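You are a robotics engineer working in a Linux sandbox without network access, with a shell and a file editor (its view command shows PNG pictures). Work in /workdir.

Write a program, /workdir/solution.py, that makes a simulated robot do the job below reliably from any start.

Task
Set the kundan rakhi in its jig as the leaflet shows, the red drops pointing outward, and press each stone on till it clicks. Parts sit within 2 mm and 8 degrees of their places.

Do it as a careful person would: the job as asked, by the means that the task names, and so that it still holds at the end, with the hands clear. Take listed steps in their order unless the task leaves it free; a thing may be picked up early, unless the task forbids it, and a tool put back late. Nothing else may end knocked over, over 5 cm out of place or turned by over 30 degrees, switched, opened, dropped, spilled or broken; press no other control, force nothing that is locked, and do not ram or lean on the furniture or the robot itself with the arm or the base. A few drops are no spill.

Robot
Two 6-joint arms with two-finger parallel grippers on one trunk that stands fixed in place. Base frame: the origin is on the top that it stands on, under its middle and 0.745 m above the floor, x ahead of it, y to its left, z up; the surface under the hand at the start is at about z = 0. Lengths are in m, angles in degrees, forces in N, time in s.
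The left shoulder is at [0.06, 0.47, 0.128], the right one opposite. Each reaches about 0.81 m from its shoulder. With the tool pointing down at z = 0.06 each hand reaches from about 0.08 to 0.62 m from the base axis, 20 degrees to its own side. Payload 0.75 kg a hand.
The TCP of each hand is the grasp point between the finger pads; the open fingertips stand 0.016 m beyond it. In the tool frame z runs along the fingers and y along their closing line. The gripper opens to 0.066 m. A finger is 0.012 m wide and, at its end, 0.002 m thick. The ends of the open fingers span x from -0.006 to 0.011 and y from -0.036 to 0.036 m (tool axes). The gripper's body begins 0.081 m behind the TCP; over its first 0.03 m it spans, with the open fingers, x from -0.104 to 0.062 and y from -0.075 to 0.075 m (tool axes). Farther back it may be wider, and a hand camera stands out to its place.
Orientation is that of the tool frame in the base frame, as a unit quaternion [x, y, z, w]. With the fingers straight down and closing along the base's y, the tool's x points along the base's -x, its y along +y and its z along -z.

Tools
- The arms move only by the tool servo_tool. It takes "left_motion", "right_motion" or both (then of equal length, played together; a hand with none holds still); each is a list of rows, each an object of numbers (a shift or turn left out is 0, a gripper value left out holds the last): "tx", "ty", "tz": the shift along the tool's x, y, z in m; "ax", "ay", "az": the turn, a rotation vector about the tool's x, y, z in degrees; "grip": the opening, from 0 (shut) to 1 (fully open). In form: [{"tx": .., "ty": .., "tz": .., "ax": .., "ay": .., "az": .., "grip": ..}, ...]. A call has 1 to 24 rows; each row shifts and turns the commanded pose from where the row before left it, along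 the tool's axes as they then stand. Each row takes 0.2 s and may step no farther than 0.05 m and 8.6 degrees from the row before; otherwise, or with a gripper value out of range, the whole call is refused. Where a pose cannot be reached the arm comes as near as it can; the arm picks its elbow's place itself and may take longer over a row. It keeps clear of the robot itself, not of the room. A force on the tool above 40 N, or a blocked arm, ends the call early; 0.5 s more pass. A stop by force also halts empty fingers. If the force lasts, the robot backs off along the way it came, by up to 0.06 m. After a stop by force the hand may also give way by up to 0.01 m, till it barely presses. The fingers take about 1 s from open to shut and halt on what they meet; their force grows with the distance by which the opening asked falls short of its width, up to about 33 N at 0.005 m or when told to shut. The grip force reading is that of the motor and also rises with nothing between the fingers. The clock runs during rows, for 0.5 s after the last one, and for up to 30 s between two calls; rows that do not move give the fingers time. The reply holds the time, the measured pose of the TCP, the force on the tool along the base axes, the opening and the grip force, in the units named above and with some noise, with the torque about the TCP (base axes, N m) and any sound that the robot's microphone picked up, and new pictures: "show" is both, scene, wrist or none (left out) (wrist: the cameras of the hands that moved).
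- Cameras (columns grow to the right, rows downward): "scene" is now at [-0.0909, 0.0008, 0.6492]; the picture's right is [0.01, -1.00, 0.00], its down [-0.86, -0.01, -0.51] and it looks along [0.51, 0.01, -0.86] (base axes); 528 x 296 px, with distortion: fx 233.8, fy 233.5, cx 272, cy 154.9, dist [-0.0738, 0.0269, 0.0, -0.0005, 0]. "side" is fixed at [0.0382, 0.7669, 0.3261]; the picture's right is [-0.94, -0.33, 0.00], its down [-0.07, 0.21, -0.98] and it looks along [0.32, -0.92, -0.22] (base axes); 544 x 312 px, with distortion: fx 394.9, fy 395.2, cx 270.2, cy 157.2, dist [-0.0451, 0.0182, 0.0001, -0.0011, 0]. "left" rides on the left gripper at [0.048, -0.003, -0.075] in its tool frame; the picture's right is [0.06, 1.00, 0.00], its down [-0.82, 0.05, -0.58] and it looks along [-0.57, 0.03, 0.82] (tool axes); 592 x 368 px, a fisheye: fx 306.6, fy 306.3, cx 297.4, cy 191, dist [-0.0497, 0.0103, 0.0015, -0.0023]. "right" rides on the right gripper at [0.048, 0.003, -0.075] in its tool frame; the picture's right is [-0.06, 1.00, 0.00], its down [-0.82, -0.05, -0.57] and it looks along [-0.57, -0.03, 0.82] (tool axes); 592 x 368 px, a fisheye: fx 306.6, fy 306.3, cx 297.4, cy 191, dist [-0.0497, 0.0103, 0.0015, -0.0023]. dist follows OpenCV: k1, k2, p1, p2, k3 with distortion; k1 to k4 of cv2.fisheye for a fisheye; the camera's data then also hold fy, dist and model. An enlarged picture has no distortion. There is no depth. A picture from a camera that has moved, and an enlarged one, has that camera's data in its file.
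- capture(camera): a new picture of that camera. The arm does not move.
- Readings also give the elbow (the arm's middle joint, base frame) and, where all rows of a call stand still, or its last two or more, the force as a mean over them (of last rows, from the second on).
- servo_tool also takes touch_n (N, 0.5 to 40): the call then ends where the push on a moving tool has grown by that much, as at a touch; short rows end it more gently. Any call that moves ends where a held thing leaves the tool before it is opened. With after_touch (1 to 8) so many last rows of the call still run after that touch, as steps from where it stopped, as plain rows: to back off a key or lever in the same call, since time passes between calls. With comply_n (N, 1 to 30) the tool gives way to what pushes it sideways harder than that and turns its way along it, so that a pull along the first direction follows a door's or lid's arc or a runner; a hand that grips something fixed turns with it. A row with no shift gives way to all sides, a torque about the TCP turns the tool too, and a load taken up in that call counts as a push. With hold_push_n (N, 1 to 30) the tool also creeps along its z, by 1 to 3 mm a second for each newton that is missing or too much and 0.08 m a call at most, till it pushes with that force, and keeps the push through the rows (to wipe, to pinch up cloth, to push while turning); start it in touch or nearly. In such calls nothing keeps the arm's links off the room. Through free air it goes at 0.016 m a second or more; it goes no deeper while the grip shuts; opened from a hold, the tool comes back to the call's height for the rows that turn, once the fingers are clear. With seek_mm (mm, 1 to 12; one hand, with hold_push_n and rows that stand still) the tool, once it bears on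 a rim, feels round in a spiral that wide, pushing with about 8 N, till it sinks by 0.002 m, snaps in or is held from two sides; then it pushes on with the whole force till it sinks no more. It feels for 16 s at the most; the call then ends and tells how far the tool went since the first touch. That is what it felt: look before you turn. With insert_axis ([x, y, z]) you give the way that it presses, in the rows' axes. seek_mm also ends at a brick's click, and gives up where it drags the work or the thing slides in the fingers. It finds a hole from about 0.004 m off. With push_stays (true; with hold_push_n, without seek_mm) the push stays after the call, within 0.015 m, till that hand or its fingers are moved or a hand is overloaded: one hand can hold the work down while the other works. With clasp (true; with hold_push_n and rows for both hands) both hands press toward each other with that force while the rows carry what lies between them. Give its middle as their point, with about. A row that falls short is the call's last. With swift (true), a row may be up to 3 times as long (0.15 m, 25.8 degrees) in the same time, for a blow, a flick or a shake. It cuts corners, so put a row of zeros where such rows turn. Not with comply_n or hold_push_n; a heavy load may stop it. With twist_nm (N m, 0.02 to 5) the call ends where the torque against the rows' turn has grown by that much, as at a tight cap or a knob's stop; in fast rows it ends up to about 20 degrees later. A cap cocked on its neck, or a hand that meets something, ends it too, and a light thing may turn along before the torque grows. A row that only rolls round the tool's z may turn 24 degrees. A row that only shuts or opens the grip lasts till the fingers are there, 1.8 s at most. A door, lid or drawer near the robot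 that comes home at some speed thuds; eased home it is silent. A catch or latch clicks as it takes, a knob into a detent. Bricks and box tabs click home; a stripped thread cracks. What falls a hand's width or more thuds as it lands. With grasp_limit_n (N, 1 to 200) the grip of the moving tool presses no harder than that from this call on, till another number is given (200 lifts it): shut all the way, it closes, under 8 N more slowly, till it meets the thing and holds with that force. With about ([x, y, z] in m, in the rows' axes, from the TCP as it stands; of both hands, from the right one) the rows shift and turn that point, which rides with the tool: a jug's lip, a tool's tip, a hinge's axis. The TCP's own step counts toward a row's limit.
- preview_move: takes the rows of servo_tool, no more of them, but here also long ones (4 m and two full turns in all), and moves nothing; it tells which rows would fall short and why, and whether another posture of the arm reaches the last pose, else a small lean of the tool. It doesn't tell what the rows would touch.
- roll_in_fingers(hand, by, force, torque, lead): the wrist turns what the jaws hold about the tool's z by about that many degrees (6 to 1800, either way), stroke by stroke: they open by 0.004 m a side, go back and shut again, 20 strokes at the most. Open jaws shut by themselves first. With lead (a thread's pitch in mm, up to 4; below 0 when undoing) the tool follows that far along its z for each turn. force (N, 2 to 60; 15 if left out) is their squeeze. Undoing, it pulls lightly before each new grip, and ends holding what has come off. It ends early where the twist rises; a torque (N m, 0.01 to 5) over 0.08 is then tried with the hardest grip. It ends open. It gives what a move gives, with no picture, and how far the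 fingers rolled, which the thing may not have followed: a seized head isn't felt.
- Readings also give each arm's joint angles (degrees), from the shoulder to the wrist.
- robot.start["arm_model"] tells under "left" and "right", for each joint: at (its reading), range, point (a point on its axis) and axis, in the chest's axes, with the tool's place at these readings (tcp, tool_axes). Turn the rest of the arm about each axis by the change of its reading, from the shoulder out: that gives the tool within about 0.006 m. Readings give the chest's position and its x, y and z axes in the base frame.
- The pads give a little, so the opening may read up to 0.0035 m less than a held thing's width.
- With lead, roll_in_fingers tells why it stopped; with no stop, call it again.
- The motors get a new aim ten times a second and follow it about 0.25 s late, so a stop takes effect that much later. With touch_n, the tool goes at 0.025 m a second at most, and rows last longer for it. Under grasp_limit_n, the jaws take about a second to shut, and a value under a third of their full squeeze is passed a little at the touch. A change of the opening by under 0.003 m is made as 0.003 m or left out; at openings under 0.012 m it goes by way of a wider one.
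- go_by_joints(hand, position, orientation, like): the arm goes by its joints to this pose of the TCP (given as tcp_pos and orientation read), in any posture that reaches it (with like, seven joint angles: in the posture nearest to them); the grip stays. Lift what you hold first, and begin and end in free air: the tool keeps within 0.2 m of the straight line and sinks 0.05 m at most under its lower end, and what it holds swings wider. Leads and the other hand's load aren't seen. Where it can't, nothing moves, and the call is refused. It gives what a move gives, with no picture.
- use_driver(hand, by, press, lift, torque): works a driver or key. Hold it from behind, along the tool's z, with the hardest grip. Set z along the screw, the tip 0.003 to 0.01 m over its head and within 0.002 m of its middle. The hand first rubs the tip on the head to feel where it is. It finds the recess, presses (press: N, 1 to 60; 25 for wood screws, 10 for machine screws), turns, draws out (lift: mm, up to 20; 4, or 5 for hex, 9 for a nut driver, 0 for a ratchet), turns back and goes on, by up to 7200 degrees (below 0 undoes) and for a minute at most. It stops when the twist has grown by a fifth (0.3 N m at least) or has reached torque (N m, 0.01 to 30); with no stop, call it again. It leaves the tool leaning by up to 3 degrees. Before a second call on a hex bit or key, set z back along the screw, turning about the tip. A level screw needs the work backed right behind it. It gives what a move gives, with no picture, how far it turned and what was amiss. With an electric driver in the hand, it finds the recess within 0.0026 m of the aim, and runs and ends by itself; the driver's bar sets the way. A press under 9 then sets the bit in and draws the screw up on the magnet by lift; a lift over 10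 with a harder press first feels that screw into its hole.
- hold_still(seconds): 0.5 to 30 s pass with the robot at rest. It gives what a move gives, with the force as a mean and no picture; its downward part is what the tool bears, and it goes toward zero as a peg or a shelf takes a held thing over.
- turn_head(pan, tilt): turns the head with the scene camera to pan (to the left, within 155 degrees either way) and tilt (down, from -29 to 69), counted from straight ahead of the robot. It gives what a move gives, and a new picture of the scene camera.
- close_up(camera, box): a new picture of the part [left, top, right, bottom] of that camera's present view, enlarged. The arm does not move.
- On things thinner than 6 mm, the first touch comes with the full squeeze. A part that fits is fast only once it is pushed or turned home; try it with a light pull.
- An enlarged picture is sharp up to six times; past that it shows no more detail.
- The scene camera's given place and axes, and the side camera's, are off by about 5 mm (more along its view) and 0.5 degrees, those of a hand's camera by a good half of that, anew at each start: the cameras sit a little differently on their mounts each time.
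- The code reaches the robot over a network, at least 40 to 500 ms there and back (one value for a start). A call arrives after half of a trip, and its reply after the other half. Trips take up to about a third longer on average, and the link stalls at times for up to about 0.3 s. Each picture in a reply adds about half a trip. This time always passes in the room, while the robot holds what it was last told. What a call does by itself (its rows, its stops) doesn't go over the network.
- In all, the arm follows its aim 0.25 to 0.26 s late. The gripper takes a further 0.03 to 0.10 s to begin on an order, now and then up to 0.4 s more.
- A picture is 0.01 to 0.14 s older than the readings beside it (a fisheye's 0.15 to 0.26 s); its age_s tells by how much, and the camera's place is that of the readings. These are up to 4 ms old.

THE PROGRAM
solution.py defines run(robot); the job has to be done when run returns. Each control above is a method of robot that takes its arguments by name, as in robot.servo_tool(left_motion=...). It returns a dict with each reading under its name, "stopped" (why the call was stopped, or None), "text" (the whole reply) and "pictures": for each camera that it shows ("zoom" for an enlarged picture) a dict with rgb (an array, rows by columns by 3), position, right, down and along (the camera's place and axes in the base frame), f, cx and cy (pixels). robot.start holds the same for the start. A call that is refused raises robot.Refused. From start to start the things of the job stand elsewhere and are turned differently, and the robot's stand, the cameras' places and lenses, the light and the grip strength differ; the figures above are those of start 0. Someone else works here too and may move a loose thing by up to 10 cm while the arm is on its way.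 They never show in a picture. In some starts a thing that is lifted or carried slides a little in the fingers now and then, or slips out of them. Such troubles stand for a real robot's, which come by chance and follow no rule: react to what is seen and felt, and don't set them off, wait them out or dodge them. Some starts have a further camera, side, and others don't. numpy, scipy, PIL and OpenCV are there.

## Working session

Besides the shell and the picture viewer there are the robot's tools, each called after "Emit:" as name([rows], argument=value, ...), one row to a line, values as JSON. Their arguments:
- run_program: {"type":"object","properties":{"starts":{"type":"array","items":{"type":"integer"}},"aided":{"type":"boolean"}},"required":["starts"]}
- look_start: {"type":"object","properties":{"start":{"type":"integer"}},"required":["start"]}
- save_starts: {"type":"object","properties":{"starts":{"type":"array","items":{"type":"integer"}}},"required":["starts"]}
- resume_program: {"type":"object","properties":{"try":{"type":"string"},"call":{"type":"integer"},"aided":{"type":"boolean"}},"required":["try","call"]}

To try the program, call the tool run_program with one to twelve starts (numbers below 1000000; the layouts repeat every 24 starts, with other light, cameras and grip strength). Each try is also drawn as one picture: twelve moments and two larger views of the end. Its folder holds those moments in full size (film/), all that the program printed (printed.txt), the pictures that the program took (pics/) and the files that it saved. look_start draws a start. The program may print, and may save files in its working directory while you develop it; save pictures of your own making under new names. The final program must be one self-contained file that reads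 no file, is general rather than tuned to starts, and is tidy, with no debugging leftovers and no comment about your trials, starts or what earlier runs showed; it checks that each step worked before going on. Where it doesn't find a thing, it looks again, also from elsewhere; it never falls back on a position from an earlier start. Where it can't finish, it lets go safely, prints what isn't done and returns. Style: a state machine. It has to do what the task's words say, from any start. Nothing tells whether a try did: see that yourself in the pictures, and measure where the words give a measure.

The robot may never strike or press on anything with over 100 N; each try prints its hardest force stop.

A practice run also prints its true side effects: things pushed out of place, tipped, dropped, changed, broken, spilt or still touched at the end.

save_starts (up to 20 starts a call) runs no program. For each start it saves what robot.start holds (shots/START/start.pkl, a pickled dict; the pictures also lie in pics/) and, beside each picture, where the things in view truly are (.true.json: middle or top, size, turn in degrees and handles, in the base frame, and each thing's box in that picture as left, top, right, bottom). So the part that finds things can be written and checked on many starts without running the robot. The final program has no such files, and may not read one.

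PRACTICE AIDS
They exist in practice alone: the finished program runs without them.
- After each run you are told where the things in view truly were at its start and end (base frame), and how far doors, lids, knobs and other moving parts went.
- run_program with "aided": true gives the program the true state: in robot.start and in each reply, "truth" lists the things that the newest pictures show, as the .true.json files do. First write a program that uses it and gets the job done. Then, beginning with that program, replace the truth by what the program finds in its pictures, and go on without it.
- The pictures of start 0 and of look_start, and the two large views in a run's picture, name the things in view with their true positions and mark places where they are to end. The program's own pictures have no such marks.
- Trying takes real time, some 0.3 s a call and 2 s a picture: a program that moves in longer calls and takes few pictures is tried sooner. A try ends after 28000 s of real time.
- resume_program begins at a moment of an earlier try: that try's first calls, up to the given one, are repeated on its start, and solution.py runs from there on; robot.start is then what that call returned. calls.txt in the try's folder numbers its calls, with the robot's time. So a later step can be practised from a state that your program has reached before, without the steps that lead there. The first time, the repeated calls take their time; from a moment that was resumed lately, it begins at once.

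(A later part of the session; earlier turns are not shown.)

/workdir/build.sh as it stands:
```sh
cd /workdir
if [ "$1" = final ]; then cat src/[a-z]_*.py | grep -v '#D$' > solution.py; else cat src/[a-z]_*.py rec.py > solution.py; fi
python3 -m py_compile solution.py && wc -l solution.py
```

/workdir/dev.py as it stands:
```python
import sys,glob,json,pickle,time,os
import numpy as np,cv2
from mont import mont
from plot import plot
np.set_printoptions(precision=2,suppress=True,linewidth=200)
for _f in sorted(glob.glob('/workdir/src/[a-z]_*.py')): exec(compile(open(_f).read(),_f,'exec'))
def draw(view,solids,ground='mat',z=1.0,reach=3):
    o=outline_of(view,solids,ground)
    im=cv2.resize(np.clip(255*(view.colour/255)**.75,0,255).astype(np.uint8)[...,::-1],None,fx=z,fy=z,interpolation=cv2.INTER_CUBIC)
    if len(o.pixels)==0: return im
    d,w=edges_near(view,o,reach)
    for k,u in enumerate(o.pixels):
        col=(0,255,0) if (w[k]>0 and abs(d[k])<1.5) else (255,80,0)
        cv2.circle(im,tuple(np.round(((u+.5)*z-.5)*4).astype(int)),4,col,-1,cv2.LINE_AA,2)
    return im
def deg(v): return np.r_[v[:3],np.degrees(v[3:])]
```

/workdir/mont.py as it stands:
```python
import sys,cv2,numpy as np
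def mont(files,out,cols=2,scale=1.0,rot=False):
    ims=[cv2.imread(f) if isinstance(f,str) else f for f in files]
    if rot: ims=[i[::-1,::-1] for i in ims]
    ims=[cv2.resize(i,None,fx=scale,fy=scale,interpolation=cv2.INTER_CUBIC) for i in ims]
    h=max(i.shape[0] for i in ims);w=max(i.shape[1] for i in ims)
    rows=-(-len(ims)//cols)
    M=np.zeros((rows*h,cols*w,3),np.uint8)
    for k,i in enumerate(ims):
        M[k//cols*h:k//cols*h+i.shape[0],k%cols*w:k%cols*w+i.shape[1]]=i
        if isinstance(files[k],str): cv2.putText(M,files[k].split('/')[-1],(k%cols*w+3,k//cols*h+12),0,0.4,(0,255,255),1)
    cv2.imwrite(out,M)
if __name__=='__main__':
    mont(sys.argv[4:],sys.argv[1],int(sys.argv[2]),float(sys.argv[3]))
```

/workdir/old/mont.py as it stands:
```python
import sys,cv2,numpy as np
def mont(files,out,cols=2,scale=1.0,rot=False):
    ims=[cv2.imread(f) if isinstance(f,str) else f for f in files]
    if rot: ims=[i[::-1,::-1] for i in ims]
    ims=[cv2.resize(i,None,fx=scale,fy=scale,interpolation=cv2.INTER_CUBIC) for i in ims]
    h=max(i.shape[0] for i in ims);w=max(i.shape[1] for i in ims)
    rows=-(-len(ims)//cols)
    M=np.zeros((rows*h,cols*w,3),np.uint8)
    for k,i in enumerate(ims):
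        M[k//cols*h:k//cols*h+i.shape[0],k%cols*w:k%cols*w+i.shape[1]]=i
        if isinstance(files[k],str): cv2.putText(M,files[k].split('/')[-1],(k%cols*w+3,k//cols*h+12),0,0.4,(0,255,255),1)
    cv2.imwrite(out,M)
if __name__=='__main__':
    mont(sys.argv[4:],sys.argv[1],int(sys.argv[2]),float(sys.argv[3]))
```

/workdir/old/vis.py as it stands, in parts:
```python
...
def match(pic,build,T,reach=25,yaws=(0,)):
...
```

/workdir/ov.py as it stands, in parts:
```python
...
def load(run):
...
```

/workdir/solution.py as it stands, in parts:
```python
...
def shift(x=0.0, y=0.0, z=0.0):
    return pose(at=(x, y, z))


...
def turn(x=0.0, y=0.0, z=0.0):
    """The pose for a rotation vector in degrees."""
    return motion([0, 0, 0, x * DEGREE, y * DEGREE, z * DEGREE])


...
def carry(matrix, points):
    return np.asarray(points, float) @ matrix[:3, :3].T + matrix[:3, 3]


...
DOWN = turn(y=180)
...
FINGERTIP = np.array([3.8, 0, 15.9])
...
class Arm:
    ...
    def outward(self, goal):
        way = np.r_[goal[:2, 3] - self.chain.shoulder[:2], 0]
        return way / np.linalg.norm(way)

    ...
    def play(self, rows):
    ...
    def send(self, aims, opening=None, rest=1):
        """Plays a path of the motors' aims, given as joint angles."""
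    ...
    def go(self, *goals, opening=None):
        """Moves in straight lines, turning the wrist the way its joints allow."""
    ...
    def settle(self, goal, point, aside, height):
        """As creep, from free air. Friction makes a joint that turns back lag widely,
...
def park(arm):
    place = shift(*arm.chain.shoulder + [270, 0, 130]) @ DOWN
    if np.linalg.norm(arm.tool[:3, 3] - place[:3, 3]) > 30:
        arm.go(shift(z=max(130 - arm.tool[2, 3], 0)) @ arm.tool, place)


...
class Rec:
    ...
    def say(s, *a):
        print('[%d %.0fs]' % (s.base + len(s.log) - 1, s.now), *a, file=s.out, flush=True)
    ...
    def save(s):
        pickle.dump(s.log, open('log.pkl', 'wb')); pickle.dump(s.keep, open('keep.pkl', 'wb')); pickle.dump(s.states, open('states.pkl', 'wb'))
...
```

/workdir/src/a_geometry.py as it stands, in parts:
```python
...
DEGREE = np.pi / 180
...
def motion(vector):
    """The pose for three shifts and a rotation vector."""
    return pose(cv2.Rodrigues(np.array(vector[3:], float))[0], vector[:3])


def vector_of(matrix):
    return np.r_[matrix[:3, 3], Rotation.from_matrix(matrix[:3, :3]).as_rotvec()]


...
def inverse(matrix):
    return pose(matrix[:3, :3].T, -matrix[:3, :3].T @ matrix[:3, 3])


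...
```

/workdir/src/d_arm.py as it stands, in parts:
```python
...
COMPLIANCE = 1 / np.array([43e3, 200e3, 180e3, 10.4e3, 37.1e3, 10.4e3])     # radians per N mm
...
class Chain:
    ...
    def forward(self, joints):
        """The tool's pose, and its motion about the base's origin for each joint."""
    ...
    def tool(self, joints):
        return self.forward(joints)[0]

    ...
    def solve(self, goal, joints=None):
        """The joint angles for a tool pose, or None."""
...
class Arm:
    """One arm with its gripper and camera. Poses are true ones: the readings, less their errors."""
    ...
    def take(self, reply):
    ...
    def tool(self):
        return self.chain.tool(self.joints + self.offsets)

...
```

View /workdir/runs/026_start0/film.png

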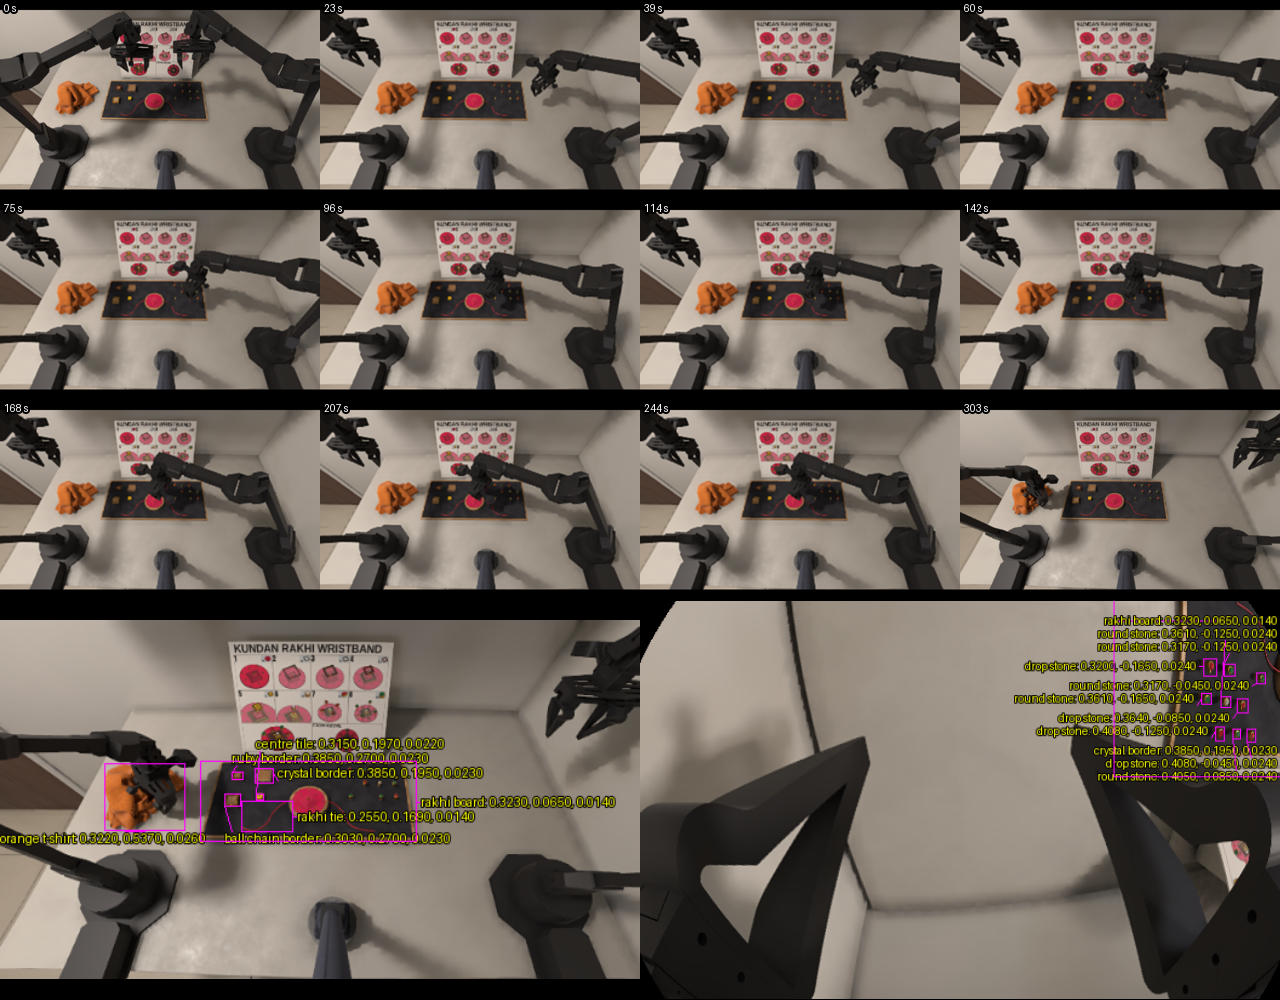

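```bash
cd /workdir && sh build.sh && cat > an18.py <<'EOF'
from dev import *
log=pickle.load(open(f'runs/{sys.argv[1]}/log.pkl','rb'));side=sys.argv[2];a,b=int(sys.argv[3]),int(sys.argv[4])
class R: start=log[0][2]
A=Arm(R,side);C=A.tool
ref=None
for k,(n,kw,r,note) in enumerate(log):
    if side+'_motion' not in kw: continue
    q0=A.joints;A.take(r)
    for row in kw[side+'_motion']: C=C@motion([row.get(x,0)*1e3 for x in('tx','ty','tz')]+[row.get(x,0)*DEGREE for x in('ax','ay','az')])
    qc=A.chain.solve(C,A.joints)
    T,J=A.chain.forward(A.joints)
    F=np.array(r[side+'_wrist_force']);M=np.array(r[side+'_moment'])*1000+np.cross(T[:3,3],F)
    tau=-J.T@np.r_[F,M]
    lead=tau*COMPLIANCE
    if a<=k<b:
        aim=A.joints+lead
        if ref is None: ref=A.joints
        Ta=A.chain.tool(aim);d=vector_of(inverse(C)@Ta)
        print(k,len(kw[side+'_motion']),'q',np.degrees(A.joints-ref),'tlead',np.degrees(lead),'aimerr',np.degrees(aim-qc),'cart',deg(d))
EOF
python3 an18.py 026_start0 right 96 128; python3 -c "
import pickle
l=pickle.load(open('/workdir/runs/026_start0/log.pkl','rb'))
print(l[120][1]);print(l[120][2]['text'])"
```

```text
1404 solution.py
96 1 q [0. 0. 0. 0. 0. 0.] tlead [-0.13  0.2   1.24 -0.05  4.32  0.11] aimerr [ 0.02  1.39  0.86 -0.16  4.6   0.2 ] cart [21.07 -0.35 15.26  0.16  6.86  0.15]
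97 1 q [ 0.02  0.06  0.09 -0.1  -0.09  0.04] tlead [-1.    0.14  1.28 -1.3   4.63  0.12] aimerr [-0.83  1.24  1.   -1.5   4.83  0.24] cart [ 22.46 -12.14  14.46   1.45   7.08   0.8 ]
98 1 q [ 0.01  0.02  0.52 -0.   -0.53  0.01] tlead [-0.49  0.15  1.23 -0.47  4.38 -0.16] aimerr [-0.33  1.06  1.38 -0.58  4.14 -0.07] cart [21.59 -4.75 15.05  0.54  6.58  0.16]
99 1 q [ 0.03  0.03  0.69 -0.1  -0.66  0.05] tlead [-0.03  0.07  1.27  0.13  4.77 -0.05] aimerr [ 0.15  0.85  1.59 -0.08  4.4   0.08] cart [23.27  1.   14.14  0.08  6.83 -0.08]
100 1 q [ 0.01  0.04  0.67 -0.08 -0.4   0.02] tlead [-0.31 -0.4   0.   -1.22  1.31 -0.05] aimerr [-0.15  0.23  0.31 -1.41  1.2   0.06] cart [ 5.74 -6.12  3.45  1.38  1.74 -0.06]
101 1 q [ 0.01  0.04  0.67 -0.08 -0.4   0.02] tlead [-0.06 -0.05  0.64 -0.61  2.57 -0.27] aimerr [ 0.1   0.43  0.94 -0.8   2.46 -0.16] cart [13.15 -1.89  8.1   0.78  3.83 -0.41]
102 1 q [ 0.01  0.02  0.78 -0.1  -0.74  0.03] tlead [-0.4   0.26  1.04 -1.08  3.29 -0.21] aimerr [-0.24  0.57  1.45 -1.29  2.84 -0.1 ] cart [16.99 -6.43 11.66  1.25  4.86 -0.11]
103 1 q [-0.02  0.07  0.66 -0.06 -0.16 -0.01] tlead [ 0.22 -0.46 -0.81  0.46 -1.84  0.1 ] aimerr [ 0.35 -0.25 -0.52  0.29 -1.71  0.18] cart [-8.45  4.11 -5.03 -0.29 -2.48 -0.11]
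104 1 q [-0.03  0.05  0.7  -0.06 -0.18 -0.02] tlead [-0.3   0.04  0.06 -0.42 -0.01 -0.05] aimerr [-0.17  0.08  0.38 -0.58  0.1   0.01] cart [ 2.14 -3.51  2.66  0.57  0.56  0.07]
105 1 q [-0.03  0.11  0.59 -0.02 -0.29 -0.03] tlead [ 0.14  0.17  0.35  0.4   0.76 -0.11] aimerr [ 0.27  0.13  0.56  0.27  0.76 -0.05] cart [ 5.28  3.25  3.9  -0.26  1.44 -0.26]
106 1 q [-0.01  0.09  0.63 -0.08 -0.4   0.01] tlead [-0.33 -0.08 -0.36 -0.79 -1.06 -0.06] aimerr [-0.18 -0.3  -0.1  -0.98 -1.17  0.04] cart [-4.73 -4.98 -3.31  0.96 -1.58  0.02]
107 1 q [-0.01  0.09  0.63 -0.08 -0.4   0.01] tlead [ 0.33 -0.11 -0.32  0.56 -0.96 -0.  ] aimerr [ 0.48 -0.48 -0.07  0.37 -1.08  0.09] cart [-4.31  5.48 -4.6  -0.37 -1.62 -0.31]
108 1 q [-0.03  0.03  0.73 -0.04 -0.6  -0.02] tlead [-0.33  0.25  0.08 -0.51 -0.52 -0.05] aimerr [-0.21 -0.33  0.44 -0.66 -0.83  0.01] cart [-1.1  -4.13 -0.61  0.64 -0.72  0.09]
109 1 q [-0.03  0.41  0.62 -0.04 -0.2  -0.12] tlead [-0.09 -0.31 -1.2   0.44 -3.84  0.09] aimerr [ 0.04 -0.67 -0.95  0.29 -3.75  0.06] cart [-17.62   1.31 -11.62  -0.29  -5.37   0.09]
110 6 q [ 0.05 -0.15 -0.82 -0.08  0.61 -0.03] tlead [-0.    0.13  1.26  0.43  4.65  0.01] aimerr [ 0.13  1.08  1.13  0.24  4.64 -0.  ] cart [21.98  1.91 13.89 -0.23  6.85 -0.09]
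111 1 q [ 0.03 -0.21  0.26 -0.08 -0.41 -0.05] tlead [-0.34  0.11  1.34 -0.37  4.99 -0.16] aimerr [-0.25  1.13  1.33 -0.55  4.8  -0.21] cart [23.67 -4.03 15.08  0.52  7.25 -0.05]
112 1 q [ 0.05 -0.26  0.44 -0.08 -0.54 -0.03] tlead [-0.43  0.18  1.38 -0.2   4.88 -0.16] aimerr [-0.35  1.21  1.31 -0.39  4.72 -0.21] cart [23.42 -4.29 15.71  0.36  7.24  0.06]
113 1 q [ 0.05 -0.24  0.41 -0.34 -0.5   0.02] tlead [-0.19 -0.22  0.49 -0.79  2.51 -0.22] aimerr [-0.22  0.83  0.8  -1.01  2.39 -0.26] cart [12.64 -5.37 10.88  0.99  4.02 -0.24]
114 1 q [ 0.03 -0.25  0.43 -0.34 -0.51  0.  ] tlead [ 0.21 -0.19  0.49  0.05  2.29  0.12] aimerr [ 0.16  0.7   0.82 -0.18  2.17  0.06] cart [11.83  0.81  9.97  0.19  3.69 -0.14]
115 1 q [ 0.03 -0.25  0.43 -0.34 -0.51  0.  ] tlead [-0.16 -0.38 -0.12 -0.07  0.6   0.16] aimerr [-0.2   0.36  0.21 -0.29  0.47  0.1 ] cart [ 2.87 -2.78  4.2   0.29  1.04  0.25]
116 1 q [ 0.06 -0.25  0.44 -0.4  -0.61  0.04] tlead [0.12 0.01 0.44 0.59 1.58 0.18] aimerr [0.1  0.59 0.78 0.3  1.36 0.16] cart [ 8.75  1.95  8.98 -0.29  2.73  0.11]
117 1 q [ 0.04 -0.16  0.33 -0.3  -0.66  0.01] tlead [ 0.53 -0.07  0.42  1.49  2.04  0.11] aimerr [0.5  0.46 0.66 1.3  1.76 0.05] cart [ 9.52  8.79  7.07 -1.27  2.88 -0.2 ]
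118 1 q [ 0.1  -0.25  0.51 -0.34 -0.59  0.07] tlead [-0.28 -0.15  0.3  -0.05  1.45  0.12] aimerr [-0.25  0.14  0.72 -0.27  1.25  0.13] cart [ 7.73 -3.09  4.74  0.27  2.1   0.32]
119 1 q [ 0.06 -0.22  0.45 -0.24 -0.63  0.01] tlead [-0.04  0.08  0.52  0.54  1.7   0.07] aimerr [-0.06  0.25  0.88  0.41  1.46  0.01] cart [ 9.3   0.92  6.47 -0.4   2.59  0.15]
120 1 q [ 0.   -0.21  0.27 -0.16 -0.1  -0.06] tlead [ 0.22 -0.46 -1.03  0.2  -2.77 -0.17] aimerr [ 0.15 -0.44 -0.86  0.15 -2.48 -0.3 ] cart [-12.72   1.85  -8.71  -0.15  -3.77  -0.41]
121 1 q [ 0.   -0.22  0.26 -0.16 -0.08 -0.06] tlead [ 0.27 -0.3  -0.7   0.26 -2.11  0.11] aimerr [ 0.2  -0.43 -0.54  0.21 -1.8  -0.01] cart [-8.94  2.49 -6.8  -0.22 -2.77 -0.16]
122 1 q [ 0.01 -0.25  0.3  -0.14 -0.5  -0.06] tlead [-0.18  0.34  0.45 -0.12  0.75  0.12] aimerr [-0.24  0.02  0.65 -0.15  0.64 -0.01] cart [ 5.22 -2.61  3.51  0.14  1.31  0.21]
123 1 q [ 0.03 -0.25  0.29 -0.2  -0.59 -0.03] tlead [0.25 0.35 0.37 0.38 0.41 0.06] aimerr [ 0.2  -0.12  0.56  0.3   0.2  -0.03] cart [ 3.19  2.78  1.84 -0.29  0.65 -0.17]
124 1 q [ 0.03 -0.19  0.21 -0.3  -0.51  0.09] tlead [-0.09  0.16 -0.26 -0.56 -1.29 -0.12] aimerr [-0.13 -0.39 -0.15 -0.75 -1.41 -0.09] cart [-5.82 -3.74 -4.3   0.74 -1.94 -0.11]
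125 1 q [ 0.03 -0.19  0.21 -0.3  -0.51  0.09] tlead [-0.19  0.38  0.15 -0.82 -0.6   0.01] aimerr [-0.24 -0.32  0.26 -1.01 -0.72  0.04] cart [-1.52 -5.51 -1.52  0.98 -0.78  0.07]
126 1 q [ 0.   -0.03  0.37 -0.18 -0.63  0.04] tlead [-0.1   0.04 -0.3   0.39 -1.22  0.11] aimerr [-0.17 -0.66 -0.03  0.32 -1.46  0.08] cart [-5.63 -0.45 -6.06 -0.32 -2.15  0.32]
127 1 q [ 0.   -0.03  0.37 -0.18 -0.63  0.04] tlead [-0.23  0.31  0.05  0.17 -0.85 -0.05] aimerr [-0.3  -0.54  0.32  0.11 -1.09 -0.07] cart [-2.7  -2.32 -3.12 -0.11 -1.31  0.25]
{'right_motion': [{'tx': 0.0001010705682295594, 'ty': 5.658063585201489e-06, 'tz': 0.0013216834433972195, 'ax': 0.00015047881303855134, 'ay': 0.14999850034605, 'az': -0.00065364368153349}]}
t: 140.8
left_tcp_pos: [0.3262, 0.4717, 0.261]
left_orientation: [-0.001, 1.0, -0.01, 0.006]
left_wrist_force: [-0.5, 0.4, -4.1]
left_moment: [-0.02, -0.18, 0.01]
left_width: 0.0659
left_gripper_force: 0.1
left_joint angles: [-1.2, -17.7, 0.0, 102.2, 1.1, 94.9, -1.0]
left_elbow: [0.0248, 0.469, 0.4321]
right_tcp_pos: [0.2971, -0.0261, 0.0919]
right_orientation: [-0.516, 0.857, -0.003, 0.0]
right_wrist_force: [-4.5, -9.0, -2.9]
right_moment: [0.19, -0.1, -0.03]
right_width: 0.0659
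right_gripper_force: 0.0
right_joint angles: [62.0, 32.1, 0.0, 69.3, -0.4, 78.8, 0.0]
right_elbow: [0.1579, -0.2849, 0.3508]
right joints allow a turn about the tool's z of: [170.0, -170.0]
chest position: [0.0001, -0.0001, 0.1282]
chest axes: [[1.0, 0.0, 0.0], [0.0, 1.0, 0.0], [0.0, 0.0, 1.0]]
head pan, tilt: [0.7, 59.5]
```

```bash
cd /workdir && cat > exp2.py <<'EOF'

def run(robot):
    robot = Rec(robot)
    try:
        arm, other = Arm(robot, "right"), Arm(robot, "left")
        park(other)
        r, a = 450, 55
        at = arm.chain.shoulder + [r*np.cos(a*DEGREE), r*np.sin(a*DEGREE), 0]
        goal = shift(at[0], at[1], 85) @ turn(z=a) @ DOWN @ shift(*-FINGERTIP)
        arm.go(shift(z=20) @ goal)
        u = arm.outward(goal); M = np.array([u, np.cross([0,0,1],u), [0,0,1]])
        def case(name, n, act):
            arm.settle(goal, FINGERTIP, aside=1, height=1.5)
            aim = arm.chain.solve(arm.aim, arm.joints)
            q0 = arm.joints.copy(); p0 = carry(arm.tool, FINGERTIP)
            robot.say('CASE', name, 'lead', np.degrees(aim-q0))
            for k in range(n):
                act(aim, k)
                robot.say('   ', M @ (carry(arm.tool, FINGERTIP) - p0), np.degrees(arm.joints-q0), M @ robot.log[-1][2]['right_wrist_force'])
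        def inc(v):
            def act(aim, k):
                aim += np.array(v)*DEGREE; arm.send([aim], rest=0)
            return act
        case('zero', 10, lambda aim, k: arm.play([{"tx": 0.0}]))
        case('hold', 5, lambda aim, k: arm.take(robot.hold_still(seconds=1)))
        case('zero10', 5, lambda aim, k: arm.play([{"tx": 0.0}]*8))
        case('roll', 10, inc([0,0,0,0,0,.05]))
        case('all', 10, inc([.01,.01,.01,.01,-.01,.01]))
        case('shoulder', 10, inc([0,-.03,0,0,0,0]))
        def touch(aim, k):
            arm.take(robot.servo_tool(right_motion=[{"tz": 0.0007}], touch_n=12)); arm.aim = arm.aim @ shift(z=.7)
        case('touch', 10, touch)
        def plain(aim, k):
            arm.take(robot.servo_tool(right_motion=[{"tz": 0.0007}])); arm.aim = arm.aim @ shift(z=.7)
        case('plain', 10, plain)
        park(arm)
    finally: robot.save()
EOF
sh build.sh && cat exp2.py >> solution.py
```

```text
1404 solution.py
```

Emit:
run_program(starts=[0])

```text
start 0: the program ran to its end; ended at 142 s after 110 calls; force stops 0; side effects: none; picture: runs/027_start0/film.png
truly, at the start (base frame, m): crystal border middle [0.385, 0.195, 0.023], turned -90.0 degrees; ball chain border middle [0.303, 0.27, 0.023], turned -90.0 degrees; ruby border middle [0.385, 0.27, 0.023], turned -90.0 degrees; centre tile middle [0.315, 0.197, 0.022], turned -90.0 degrees; drop stone middle [0.408, -0.045, 0.024], turned 0.0 degrees; drop stone middle [0.408, -0.125, 0.024], turned 0.0 degrees; drop stone middle [0.364, -0.085, 0.024], turned 0.0 degrees; drop stone middle [0.32, -0.165, 0.024], turned 0.0 degrees; round stone middle [0.405, -0.085, 0.024], turned -90.0 degrees; round stone middle [0.361, -0.165, 0.024],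 turned -90.0 degrees; round stone middle [0.317, -0.045, 0.024], turned -90.0 degrees; round stone middle [0.317, -0.125, 0.024], turned -90.0 degrees; round stone middle [0.361, -0.125, 0.024], turned -90.0 degrees; rakhi backing middle [0.298, 0.065, 0.034], turned -90.0 degrees; rakhi tie middle [0.255, 0.169, 0.014]; rakhi board middle [0.323, 0.065, 0.014], turned -90.0 degrees
truly, at the end (base frame, m): crystal border middle [0.385, 0.195, 0.023], turned -90.0 degrees; ball chain border middle [0.303, 0.27, 0.023], turned -90.0 degrees; ruby border middle [0.385, 0.27, 0.023], turned -90.0 degrees; centre tile middle [0.315, 0.197, 0.022], turned -90.0 degrees; drop stone middle [0.408, -0.045, 0.024], turned 0.0 degrees; drop stone middle [0.408, -0.125, 0.024], turned 0.0 degrees; drop stone middle [0.364, -0.085, 0.024], turned 0.0 degrees; drop stone middle [0.32, -0.165, 0.024], turned 0.0 degrees; round stone middle [0.405, -0.085, 0.024], turned -90.0 degrees; round stone middle [0.361, -0.165, 0.024], turned -90.0 degrees; round stone middle [0.317, -0.045, 0.024], turned -90.0 degrees; round stone middle [0.317, -0.125, 0.024], turned -90.0 degrees; round stone middle [0.361, -0.125, 0.024], turned -90.0 degrees; orange t-shirt middle [0.321, 0.505, 0.032], its own corners (two of the hem, then the upper outer ends) [[0.242, 0.5, 0.001], [0.314, 0.508, 0.001], [0.37, 0.406, 0.001], [0.266, 0.581, 0.001]], the middle of its top edge [0.405, 0.482, 0.005], 20% lying open; rakhi tie middle [0.255, 0.169, 0.014]
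```

```bash
cd /workdir && sh build.sh; cut -c1-170 runs/027_start0/notes.txt
```

```text
1404 solution.py
[7 13s]   settled 1 [ 1.58 -0.07  7.26] [-0.35 -0.08  0.75] 486
[7 13s] CASE zero lead [-0.2   0.66  0.28  0.12 -0.31 -0.1 ]
[8 14s]     [0. 0. 0.] [0. 0. 0. 0. 0. 0.] [0.68 0.6  4.1 ]
[9 15s]     [0. 0. 0.] [0. 0. 0. 0. 0. 0.] [2.68 0.53 3.5 ]
[10 16s]     [0. 0. 0.] [0. 0. 0. 0. 0. 0.] [2.11 1.35 4.1 ]
[11 17s]     [ 0.  0. -0.] [ 0.  0. -0. -0. -0.  0.] [1.58 1.23 4.2 ]
[12 18s]     [ 0.  0. -0.] [ 0.  0. -0. -0. -0.  0.] [ 1.64 -0.07  4.6 ]
[13 19s]     [ 0.  0. -0.] [ 0.  0. -0. -0. -0.  0.] [1.79 0.76 4.3 ]
[14 20s]     [ 0.   0.  -0.1] [-0.    0.01  0.01 -0.   -0.02  0.  ] [2.21 1.55 4.3 ]
[15 21s]     [ 0.   0.  -0.1] [-0.    0.01  0.01 -0.   -0.02  0.  ] [1.34 0.7  3.9 ]
[16 22s]     [ 0.   0.  -0.1] [-0.    0.01  0.01 -0.   -0.02  0.  ] [0.97 1.05 4.8 ]
[17 23s]     [ 0.   0.  -0.1] [-0.    0.01  0.01 -0.   -0.02  0.  ] [1.43 0.39 3.8 ]
[22 30s]   settled 1 [-0.62 -0.28  0.18] [-0.14 -0.26  0.36] 486
[22 30s] CASE hold lead [-0.14  0.53  0.32 -0.2  -0.33  0.  ]
[23 31s]     [0. 0. 0.] [0. 0. 0. 0. 0. 0.] [ 1.61 -0.21  3.8 ]
[24 33s]     [0. 0. 0.] [0. 0. 0. 0. 0. 0.] [0.68 0.6  3.2 ]
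[25 35s]     [0. 0. 0.] [0. 0. 0. 0. 0. 0.] [1.38 0.48 4.1 ]
[26 37s]     [0. 0. 0.] [0. 0. 0. 0. 0. 0.] [ 0.4  -0.57  3.6 ]
[27 39s]     [0. 0. 0.] [0. 0. 0. 0. 0. 0.] [0.79 0.79 4.  ]
[31 44s]   settled 1 [ 0.44 -0.22  3.68] [0.1  0.53 1.36] 486
[31 44s] CASE zero10 lead [-0.1   0.4   0.17 -0.04 -0.01 -0.02]
[32 46s]     [0. 0. 0.] [0. 0. 0. 0. 0. 0.] [4.24 0.4  3.  ]
[33 49s]     [0. 0. 0.] [0. 0. 0. 0. 0. 0.] [3.51 0.39 2.9 ]
[34 51s]     [0. 0. 0.] [0. 0. 0. 0. 0. 0.] [4.06 1.01 2.8 ]
[35 54s]     [0. 0. 0.] [0. 0. 0. 0. 0. 0.] [ 3.45 -0.39  3.3 ]
[36 56s]     [0. 0. 0.] [0. 0. 0. 0. 0. 0.] [4.06 0.65 3.2 ]
[40 61s]   settled 1 [ 1.03 -0.1   4.37] [-0.3   0.28  1.17] 486
[40 61s] CASE roll lead [-0.15  0.28  0.29  0.01 -0.21  0.06]
[41 62s]     [-0.   0.  -0.1] [-0.    0.01  0.01 -0.   -0.02  0.  ] [3.51 0.39 3.1 ]
[42 63s]     [-0.   0.  -0.1] [-0.    0.01  0.01 -0.   -0.02  0.  ] [3.99 0.23 2.8 ]
[43 64s]     [-0.   0.  -0.1] [-0.    0.01  0.01 -0.   -0.02  0.  ] [4.67 0.83 3.6 ]
[44 66s]     [-0.   0.  -0.1] [-0.    0.01  0.01 -0.   -0.02  0.  ] [4.23 0.76 3.9 ]
[45 67s]     [-0.   0.  -0.1] [-0.    0.01  0.01 -0.   -0.02  0.  ] [4.24 0.4  3.1 ]
[46 68s]     [ 0.14 -0.01 -0.1 ] [-0.    0.03 -0.03 -0.   -0.    0.2 ] [3.33 0.13 2.6 ]
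[47 69s]     [ 0.1  -0.18 -0.1 ] [ 0.02  0.06 -0.08 -0.11  0.07  0.26] [ 2.94 -0.02  3.6 ]
[48 70s]     [ 0.1  -0.18 -0.1 ] [ 0.02  0.06 -0.08 -0.11  0.07  0.26] [1.91 0.24 1.7 ]
[49 71s]     [ 0.1  -0.18 -0.1 ] [ 0.02  0.06 -0.08 -0.11  0.07  0.26] [1.02 0.11 2.2 ]
[50 72s]     [ 0.1  -0.18 -0.1 ] [ 0.02  0.06 -0.08 -0.11  0.07  0.26] [ 0.61 -0.18  1.9 ]
[55 78s]   settled 1 [0.28 0.19 3.67] [0.43 0.09 0.56] 486
[55 78s] CASE all lead [-0.1   0.31  0.3   0.06 -0.16  0.12]
[56 79s]     [ 0.07 -0.44 -0.  ] [-0.06  0.01 -0.02  0.    0.01  0.05] [ 0.89 -0.23  2.1 ]
[57 80s]     [ 0.07 -0.44 -0.  ] [-0.06  0.01 -0.02  0.    0.01  0.05] [ 0.75 -1.06  1.5 ]
[58 81s]     [-0.07 -0.41 -0.5 ] [-0.05  0.01  0.08 -0.   -0.09  0.05] [3.55 0.16 3.4 ]
[59 82s]     [-0.38 -0.5  -0.4 ] [-0.06 -0.05  0.16  0.   -0.11  0.04] [ 4.28 -0.18  3.1 ]
[60 84s]     [-0.38 -0.5  -0.4 ] [-0.06 -0.05  0.16  0.   -0.11  0.04] [4.67 0.83 3.4 ]
[61 84s]     [-0.38 -0.5  -0.4 ] [-0.06 -0.05  0.16  0.   -0.11  0.04] [ 3.87 -0.47  2.6 ]
[62 86s]     [-0.38 -0.5  -0.4 ] [-0.06 -0.05  0.16  0.   -0.11  0.04] [3.18 0.52 3.2 ]
[63 86s]     [-0.38 -0.5  -0.4 ] [-0.06 -0.05  0.16  0.   -0.11  0.04] [3.85 0.25 3.3 ]
[64 88s]     [-0.38 -0.5  -0.4 ] [-0.06 -0.05  0.16  0.   -0.11  0.04] [ 4.19 -0.24  3.7 ]
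[65 89s]     [-0.27 -0.46 -0.41] [-0.03 -0.1   0.24 -0.06 -0.24  0.08] [ 1.76 -0.6   2.9 ]
[71 96s]   settled 1 [-0.71  0.01  1.88] [ 0.57 -0.46  0.06] 486
[71 96s] CASE shoulder lead [-0.05  0.43  0.54 -0.21 -0.52  0.14]
[72 97s]     [ 0.14 -0.18 -0.71] [ 0.   -0.01  0.15 -0.05 -0.25  0.02] [ 3.22 -0.07  3.9 ]
[73 98s]     [ 0.14 -0.18 -0.71] [ 0.   -0.01  0.15 -0.05 -0.25  0.02] [ 0.5  -0.02  2.4 ]
[74 99s]     [ 0.14 -0.18 -0.71] [ 0.   -0.01  0.15 -0.05 -0.25  0.02] [ 0.89 -0.23  1.8 ]
[75 100s]     [ 0.14 -0.18 -0.71] [ 0.   -0.01  0.15 -0.05 -0.25  0.02] [0.47 0.2  2.1 ]
[76 101s]     [ 0.14 -0.18 -0.71] [ 0.   -0.01  0.15 -0.05 -0.25  0.02] [1.25 0.14 2.4 ]
[77 102s]     [ 0.14 -0.18 -0.71] [ 0.   -0.01  0.15 -0.05 -0.25  0.02] [2.82 0.51 1.8 ]
[78 103s]     [ 0.14 -0.18 -0.71] [ 0.   -0.01  0.15 -0.05 -0.25  0.02] [1.91 0.24 2.3 ]
[79 104s]     [ 0.14 -0.18 -0.71] [ 0.   -0.01  0.15 -0.05 -0.25  0.02] [2.96 0.48 1.4 ]
[80 105s]     [ 0.14 -0.18 -0.71] [ 0.   -0.01  0.15 -0.05 -0.25  0.02] [-1.17  0.28  1.1 ]
[81 106s]     [ 0.14 -0.18 -0.71] [ 0.   -0.01  0.15 -0.05 -0.25  0.02] [-1.97 -0.16  1.2 ]
[85 112s]   settled 1 [0.16 0.61 3.67] [ 0.2  -0.72  0.27] 486
[85 112s] CASE touch lead [0.01 0.23 0.03 0.01 0.05 0.19]
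[86 112s]     [ 0.31 -0.06 -0.21] [ 0.02 -0.    0.05 -0.06 -0.14  0.03] [ 5.15 -0.91  2.7 ]
[87 114s]     [ 0.54 -0.   -0.51] [-0.02  0.02  0.07  0.05 -0.24 -0.04] [4.41 0.16 2.5 ]
[88 115s]     [ 0.57  0.14 -0.71] [-0.01  0.04  0.08  0.05 -0.27 -0.02] [ 5.11 -0.33  2.4 ]
[89 116s]     [ 0.57  0.14 -1.21] [-0.01  0.06  0.14  0.05 -0.36 -0.02] [ 4.   -0.13  4.  ]
[90 117s]     [ 1.01  0.05 -1.22] [ 0.01  0.08  0.12 -0.   -0.45  0.01] [3.33 0.99 3.2 ]
[91 118s]     [ 0.73  0.1  -1.62] [ 0.01  0.05  0.25 -0.   -0.55  0.02] [3.6  0.44 3.8 ]
[92 119s]     [ 0.22 -0.23 -2.71] [-0.05  0.08  0.41  0.05 -0.65 -0.07] [3.93 0.31 3.  ]
[93 120s]     [ 0.46 -0.21 -2.92] [-0.03  0.07  0.47 -0.   -0.8  -0.02] [2.96 0.48 2.7 ]
[94 121s]     [ 0.85 -0.22 -2.92] [-0.    0.07  0.47 -0.06 -0.9   0.02] [2.83 0.15 2.8 ]
[95 122s]     [ 0.9  -0.21 -2.93] [-0.02 -0.03  0.63 -0.01 -1.11 -0.02] [3.48 0.61 2.4 ]
[99 127s]   settled 1 [0.2  0.39 3.38] [0.38 0.01 1.06] 486
[99 127s] CASE plain lead [ 0.07  0.2   0.14 -0.1   0.06  0.3 ]
[100 128s]     [0. 0. 0.] [0. 0. 0. 0. 0. 0.] [ 3.97 -0.27  3.7 ]
[101 129s]     [ 0.3   0.09 -0.3 ] [ 0.01  0.07 -0.06 -0.   -0.02  0.01] [3.6  0.08 3.  ]
[102 130s]     [ 0.3   0.09 -0.3 ] [ 0.01  0.07 -0.06 -0.   -0.02  0.01] [2.66 0.03 3.9 ]
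[103 131s]     [-0.75  0.2  -2.2 ] [ 0.03 -0.02  0.47 -0.   -0.45  0.03] [3.1 0.1 1.8]
[104 132s]     [-0.75  0.2  -2.2 ] [ 0.03 -0.02  0.47 -0.   -0.45  0.03] [3.18 0.52 3.1 ]
[105 133s]     [-0.39  0.21 -2.3 ] [ 0.03  0.05  0.37 -0.   -0.43  0.03] [ 3.92 -0.55  2.8 ]
[106 134s]     [-0.39  0.21 -2.3 ] [ 0.03  0.05  0.37 -0.   -0.43  0.03] [ 2.39 -0.28  2.7 ]
[107 135s]     [-0.01  0.1  -2.31] [-0.01  0.02  0.43  0.05 -0.6  -0.03] [ 2.37 -0.42  3.6 ]
[108 136s]     [ 0.01  0.08 -3.12] [ 0.01 -0.    0.63 -0.   -0.88  0.01] [ 2.38 -1.14  4.6 ]
[109 137s]     [-0.07  0.02 -4.02] [ 0.    0.03  0.75 -0.   -1.04  0.  ] [ 1.62 -0.57  3.  ]
```

```bash
cd /workdir && cat > an19.py <<'EOF'
import glob,re,numpy as np
rows=[]
for f in sorted(glob.glob('runs/0[12]*/notes.txt')):
    L=open(f).read().split('\n');cur=None
    for l in L:
        m=re.match(r'\[(\d+) \d+s\] (\w+) (\d+)',l)
        if m:
            if cur: rows.append(cur);cur=None
            if m[2]=='press': cur=dict(f=f[5:-10],call=m[1],step=int(m[3]),snap=False,low=None,cr=[],n=0)
        elif cur:
            if 'lowered' in l: cur['low']=np.array(re.search(r'lowered \[(.*?)\]',l)[1].split(),float);cur['p']=l.split(']')[-1]
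            if 'heard snap' in l: cur['snap']=True
            if ' push ' in l: cur['n']+=1;cur['last']=l.split('push')[1]
for r in rows:
    if r['low'] is None: continue
    a=np.hypot(*r['low'][:2])
    if a>0.85 or not r['snap']: print(r['f'],r['call'],r['step'],r['low'][:3],round(a,2),r['p'],r['snap'],r.get('last'))
print(len(rows))
EOF
python3 an19.py
```

```text
023_start0 505 12 [1.29 0.57 1.7 ] 1.41  1.0 True  12 [-0.12 -0.28 -1.59] 9.6
024_start1 217 4 [0.88 0.41 2.19] 0.97  4.8 True  4 [-0.35 -0.47 -1.45] 6.0
024_start1 350 7 [-0.58 -0.95  1.62] 1.11  0.4 True  4 [-0.23 -0.09 -2.41] 9.0
024_start13 284 5 [-1.05 -0.21  1.6 ] 1.07  3.4 True  10 [ 0.06  0.07 -2.38] 17.3
024_start13 434 9 [0.73 0.51 1.23] 0.89  2.7 True  4 [-0.1  -0.33 -1.6 ] 10.0
024_start13 464 10 [-0.11 -0.89  1.24] 0.9  3.9 True  4 [-0.39  0.58 -1.46] 16.0
024_start4 694 11 [ 0.83 -0.43  1.9 ] 0.93  9.1 True  10 [-0.43 -0.32 -0.79] 17.9
024_start8 371 9 [ 0.94 -0.11  1.15] 0.95  5.2 True  7 [-0.23 -0.27 -1.18] 13.2
66
```

```bash
cd /workdir && grep -E "hover|lowered|creep|SETBACK|SEATED|held" runs/024_start4/notes.txt | cut -c1-140 | sed -n 8,100p; grep -E "hover|lowered|creep|SETBACK|SEATED|held" runs/023_start8/notes.txt | cut -c1-140 | sed -n 8,50p
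```

```text
[66 121s]      creep [0.61 0.3  0.18] 6.5
[66 121s]    lowered [ 0.22  0.64  1.69  0.16 -0.42 -0.05] 6.5
[71 126s]    SEATED [0.51 0.29]
[87 150s]    bring/held [-0.34 -1.73  1.52 -1.09 -0.38 -0.27] 0.69 230
[89 152s]    bring/held [ 0.11 -0.32  0.8  -0.18 -0.19 -0.15] 0.74 254
[95 158s]    bring/held [-0.08  0.02  0.24 -0.13  0.08  0.15] 0.64 216
[95 158s]    hover [-0.35 -0.18  5.61 -0.24  0.16  0.01]
[95 158s]      creep [-0.38  0.14  4.11] 3.3
[96 160s]      creep [-0.01  0.45  3.16] 4.6
[97 161s]      creep [0.36 1.02 2.75] 8.4
[98 162s]      creep [0.62 1.34 1.46] 11.3
[99 163s]      creep [0.62 1.35 1.33] 12.9
[100 164s]      creep [0.67 1.33 1.2 ] 14.8
[101 165s]      creep [0.57 1.38 1.21] 14.8
[102 166s]      creep [0.57 1.34 1.19] 14.4
[103 167s]      creep [0.67 1.35 1.15] 13.8
[104 168s]      creep [0.62 1.32 1.15] 14.5
[105 169s]      creep [0.37 1.3  1.24] 15.5
[105 169s]    lowered [-0.65  1.17  2.74  1.51  0.84 -0.2 ] 15.5
[105 169s] SETBACK the ball chain border does not go over its step
[108 172s]    bring/held [-0.23 -0.04 -0.08  0.14  0.04  0.07] 0.73 239
[120 185s]    bring/held [ 0.05  0.49 -0.57  0.    0.02 -0.03] 0.71 243
[120 185s]    hover [-0.05  0.02  5.67 -0.03 -0.08 -0.  ]
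[120 185s]      creep [-0.01  0.08  4.17] 3.7
[121 187s]      creep [0.06 0.3  3.53] 5.1
[122 188s]      creep [0.37 0.71 2.99] 6.3
[123 189s]      creep [0.39 1.04 2.5 ] 9.9
[124 190s]      creep [0.83 2.03 2.08] 14.1
[125 191s]      creep [0.82 2.04 2.04] 15.5
[126 192s]      creep [0.93 2.09 2.02] 16.4
[127 193s]      creep [0.73 1.99 2.  ] 17.2
[128 194s]      creep [0.82 1.91 1.96] 18.4
[129 195s]      creep [0.78 1.98 1.85] 20.0
[130 196s]      creep [0.53 1.75 1.65] 20.2
[130 196s]    lowered [-0.86  1.6   3.15  2.15  0.84 -0.48] 20.2
[130 196s] SETBACK the ball chain border does not go over its step
[133 198s]    bring/held [ 0.04  0.1   0.22 -0.07  0.72  0.54] 0.68 237
[138 204s]    bring/held [-0.46  0.38 -0.63  0.35 -0.57 -0.33] 0.64 221
[138 204s]    hover [-0.14 -0.01  5.96  0.36 -0.69 -0.44]
[138 204s]      creep [-0.1   0.12  4.46] 3.5
[139 205s]      creep [ 0.12 -0.2   3.1 ] 4.8
[140 206s]      creep [0.78 0.78 2.84] 7.4
[141 207s]      creep [0.7  1.41 2.25] 8.9
[142 208s]      creep [0.77 1.43 1.93] 12.8
[143 209s]      creep [0.77 1.49 1.8 ] 14.3
[144 210s]      creep [0.73 1.51 1.79] 16.5
[145 211s]      creep [0.73 1.47 1.76] 18.6
[146 212s]      creep [0.73 1.48 1.72] 19.8
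[147 213s]      creep [0.73 1.52 1.73] 21.9
[148 214s]      creep [0.74 1.28 1.4 ] 19.6
[148 214s]    lowered [-0.38  1.41  2.91  2.19 -0.09 -0.74] 19.6
[148 214s] SETBACK the ball chain border does not go over its step
[151 217s]    bring/held [ 0.02 -0.1   0.11 -0.17  0.65  0.35] 0.69 246
[156 222s]    bring/held [-0.1   0.34 -0.68  0.33 -0.45 -0.24] 0.65 213
[156 222s]    hover [-0.15 -0.19  5.16 -0.05 -0.48 -0.23]
[156 222s]      creep [-0.23 -0.    3.66] 3.2
[157 224s]      creep [0.26 0.76 2.99] 4.8
[158 224s]      creep [0.23 0.92 2.48] 8.4
[159 226s]      creep [0.35 1.16 2.09] 13.3
[160 227s]      creep [0.5  1.64 2.06] 14.1
[161 228s]      creep [0.46 1.62 2.02] 14.1
[162 229s]      creep [0.51 1.69 2.02] 14.8
[163 230s]      creep [0.46 1.61 2.  ] 17.2
[164 231s]      creep [0.36 1.57 1.97] 17.2
[165 232s]      creep [0.41 1.64 1.86] 18.8
[166 233s]      creep [0.52 1.55 1.73] 20.7
[166 233s]    lowered [-0.72  1.45  3.24  2.05  0.36 -0.49] 20.7
[166 233s] SETBACK the ball chain border does not go over its step
[178 250s] SETBACK the ball chain border is not between the fingers
[338 443s]    bring/held [ 0.24 -0.67  0.94 -0.72  0.24 -0.27] 0.55 199
[344 450s]    bring/held [ 0.36  0.08  0.49  1.47  0.79 -0.25] 0.5 176
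[344 450s]    hover [-0.29 -0.11  5.74  1.41  0.7  -0.45]
[344 450s]      creep [0.12 0.29 4.23] 3.5
[345 451s]      creep [ 0.58 -0.32  3.14] 3.0
[346 452s]      creep [ 0.33 -0.14  0.83] 3.7
[347 453s]      creep [ 0.33 -0.14  0.83] 4.2
[348 454s]      creep [ 0.66 -0.25 -0.47] 3.3
[349 455s]      creep [ 0.66 -0.25 -0.47] 4.2
[350 456s]      creep [ 0.56 -0.44 -0.68] 3.3
[351 457s]      creep [ 0.56 -0.44 -0.68] 3.0
[352 458s]      creep [ 0.36 -0.34 -0.68] 2.6
[352 458s]    lowered [-0.01  0.5   0.82  1.43  0.59 -0.69] 2.6
[361 467s]    SEATED [0.31 0.2 ]
[381 497s]    bring/held [ 0.12 -0.19 -0.24 -0.17 -0.29 -0.05] 0.65 379
[386 502s]    bring/held [-0.02  0.13 -0.18 -0.07  0.03  0.11] 0.62 372
[386 502s]    hover [ 0.38  0.19  5.91  0.3  -0.04  0.03]
[386 502s]      creep [ 0.42 -0.1   4.41] 3.7
[387 503s]      creep [ 0.54 -0.16  2.73] 3.1
[388 504s]      creep [ 0.05 -0.37  0.97] 4.2
[389 505s]      creep [ 0.06 -0.28  0.57] 4.4
[389 505s]    lowered [ 0.25 -0.16  2.07  0.18  0.09  0.04] 4.4
[394 511s]    SEATED [0.33 0.16]
[406 529s]    bring/held [ 0.05 -0.39 -0.35  0.08 -0.06  0.13] 0.75 435
[60 92s]    SEATED [0.33 0.07 0.01 0.46]
[71 108s]    bring/held [-0.4  -0.53  1.61 -0.4  -0.63 -0.28] 0.71 240
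[76 112s]    hover [-0.05  0.38  5.61  0.26  0.16  0.06]
[76 112s]      creep [0.22 0.32 4.11] 3.3
[77 113s]      creep [-0.19 -0.16  2.61] 3.5
[78 114s]      creep [0.1  0.22 1.71] 3.5
[79 115s]      creep [0.23 0.33 1.42] 6.2
[80 116s]      creep [0.23 0.63 1.22] 6.3
[81 116s]      creep [0.23 0.54 1.02] 7.9
[82 117s]      creep [0.23 0.54 1.02] 6.9
[83 118s]      creep [0.44 0.74 0.92] 9.3
[84 119s]      creep [0.56 0.75 0.43] 10.6
[85 120s]      creep [0.56 0.75 0.33] 11.3
[86 121s]      creep [0.64 0.74 0.34] 12.5
[86 121s]    lowered [-0.09  0.97  1.84  1.04  0.23  0.01] 12.5
[91 126s]    SEATED [1.07 1.65 0.25 1.8 ]
[91 126s] SETBACK the ball chain border does not sit in its place
[97 134s] SETBACK the ball chain border is not between the fingers
[108 146s] SETBACK the fingers did not close on the ball chain border
[110 149s] SETBACK stopped in row 3 (right hand): the held thing left the tool; the commanded pose is now the measured one
[116 157s] SETBACK the ball chain border is not between the fingers
[122 164s] SETBACK the ball chain border is not between the fingers
[128 171s] SETBACK the ball chain border is not between the fingers
[134 178s] SETBACK the ball chain border is not between the fingers
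[140 185s] SETBACK the ball chain border is not between the fingers
[146 192s] SETBACK the ball chain border is not between the fingers
[152 200s] SETBACK the ball chain border is not between the fingers
[158 207s] SETBACK the ball chain border is not between the fingers
```

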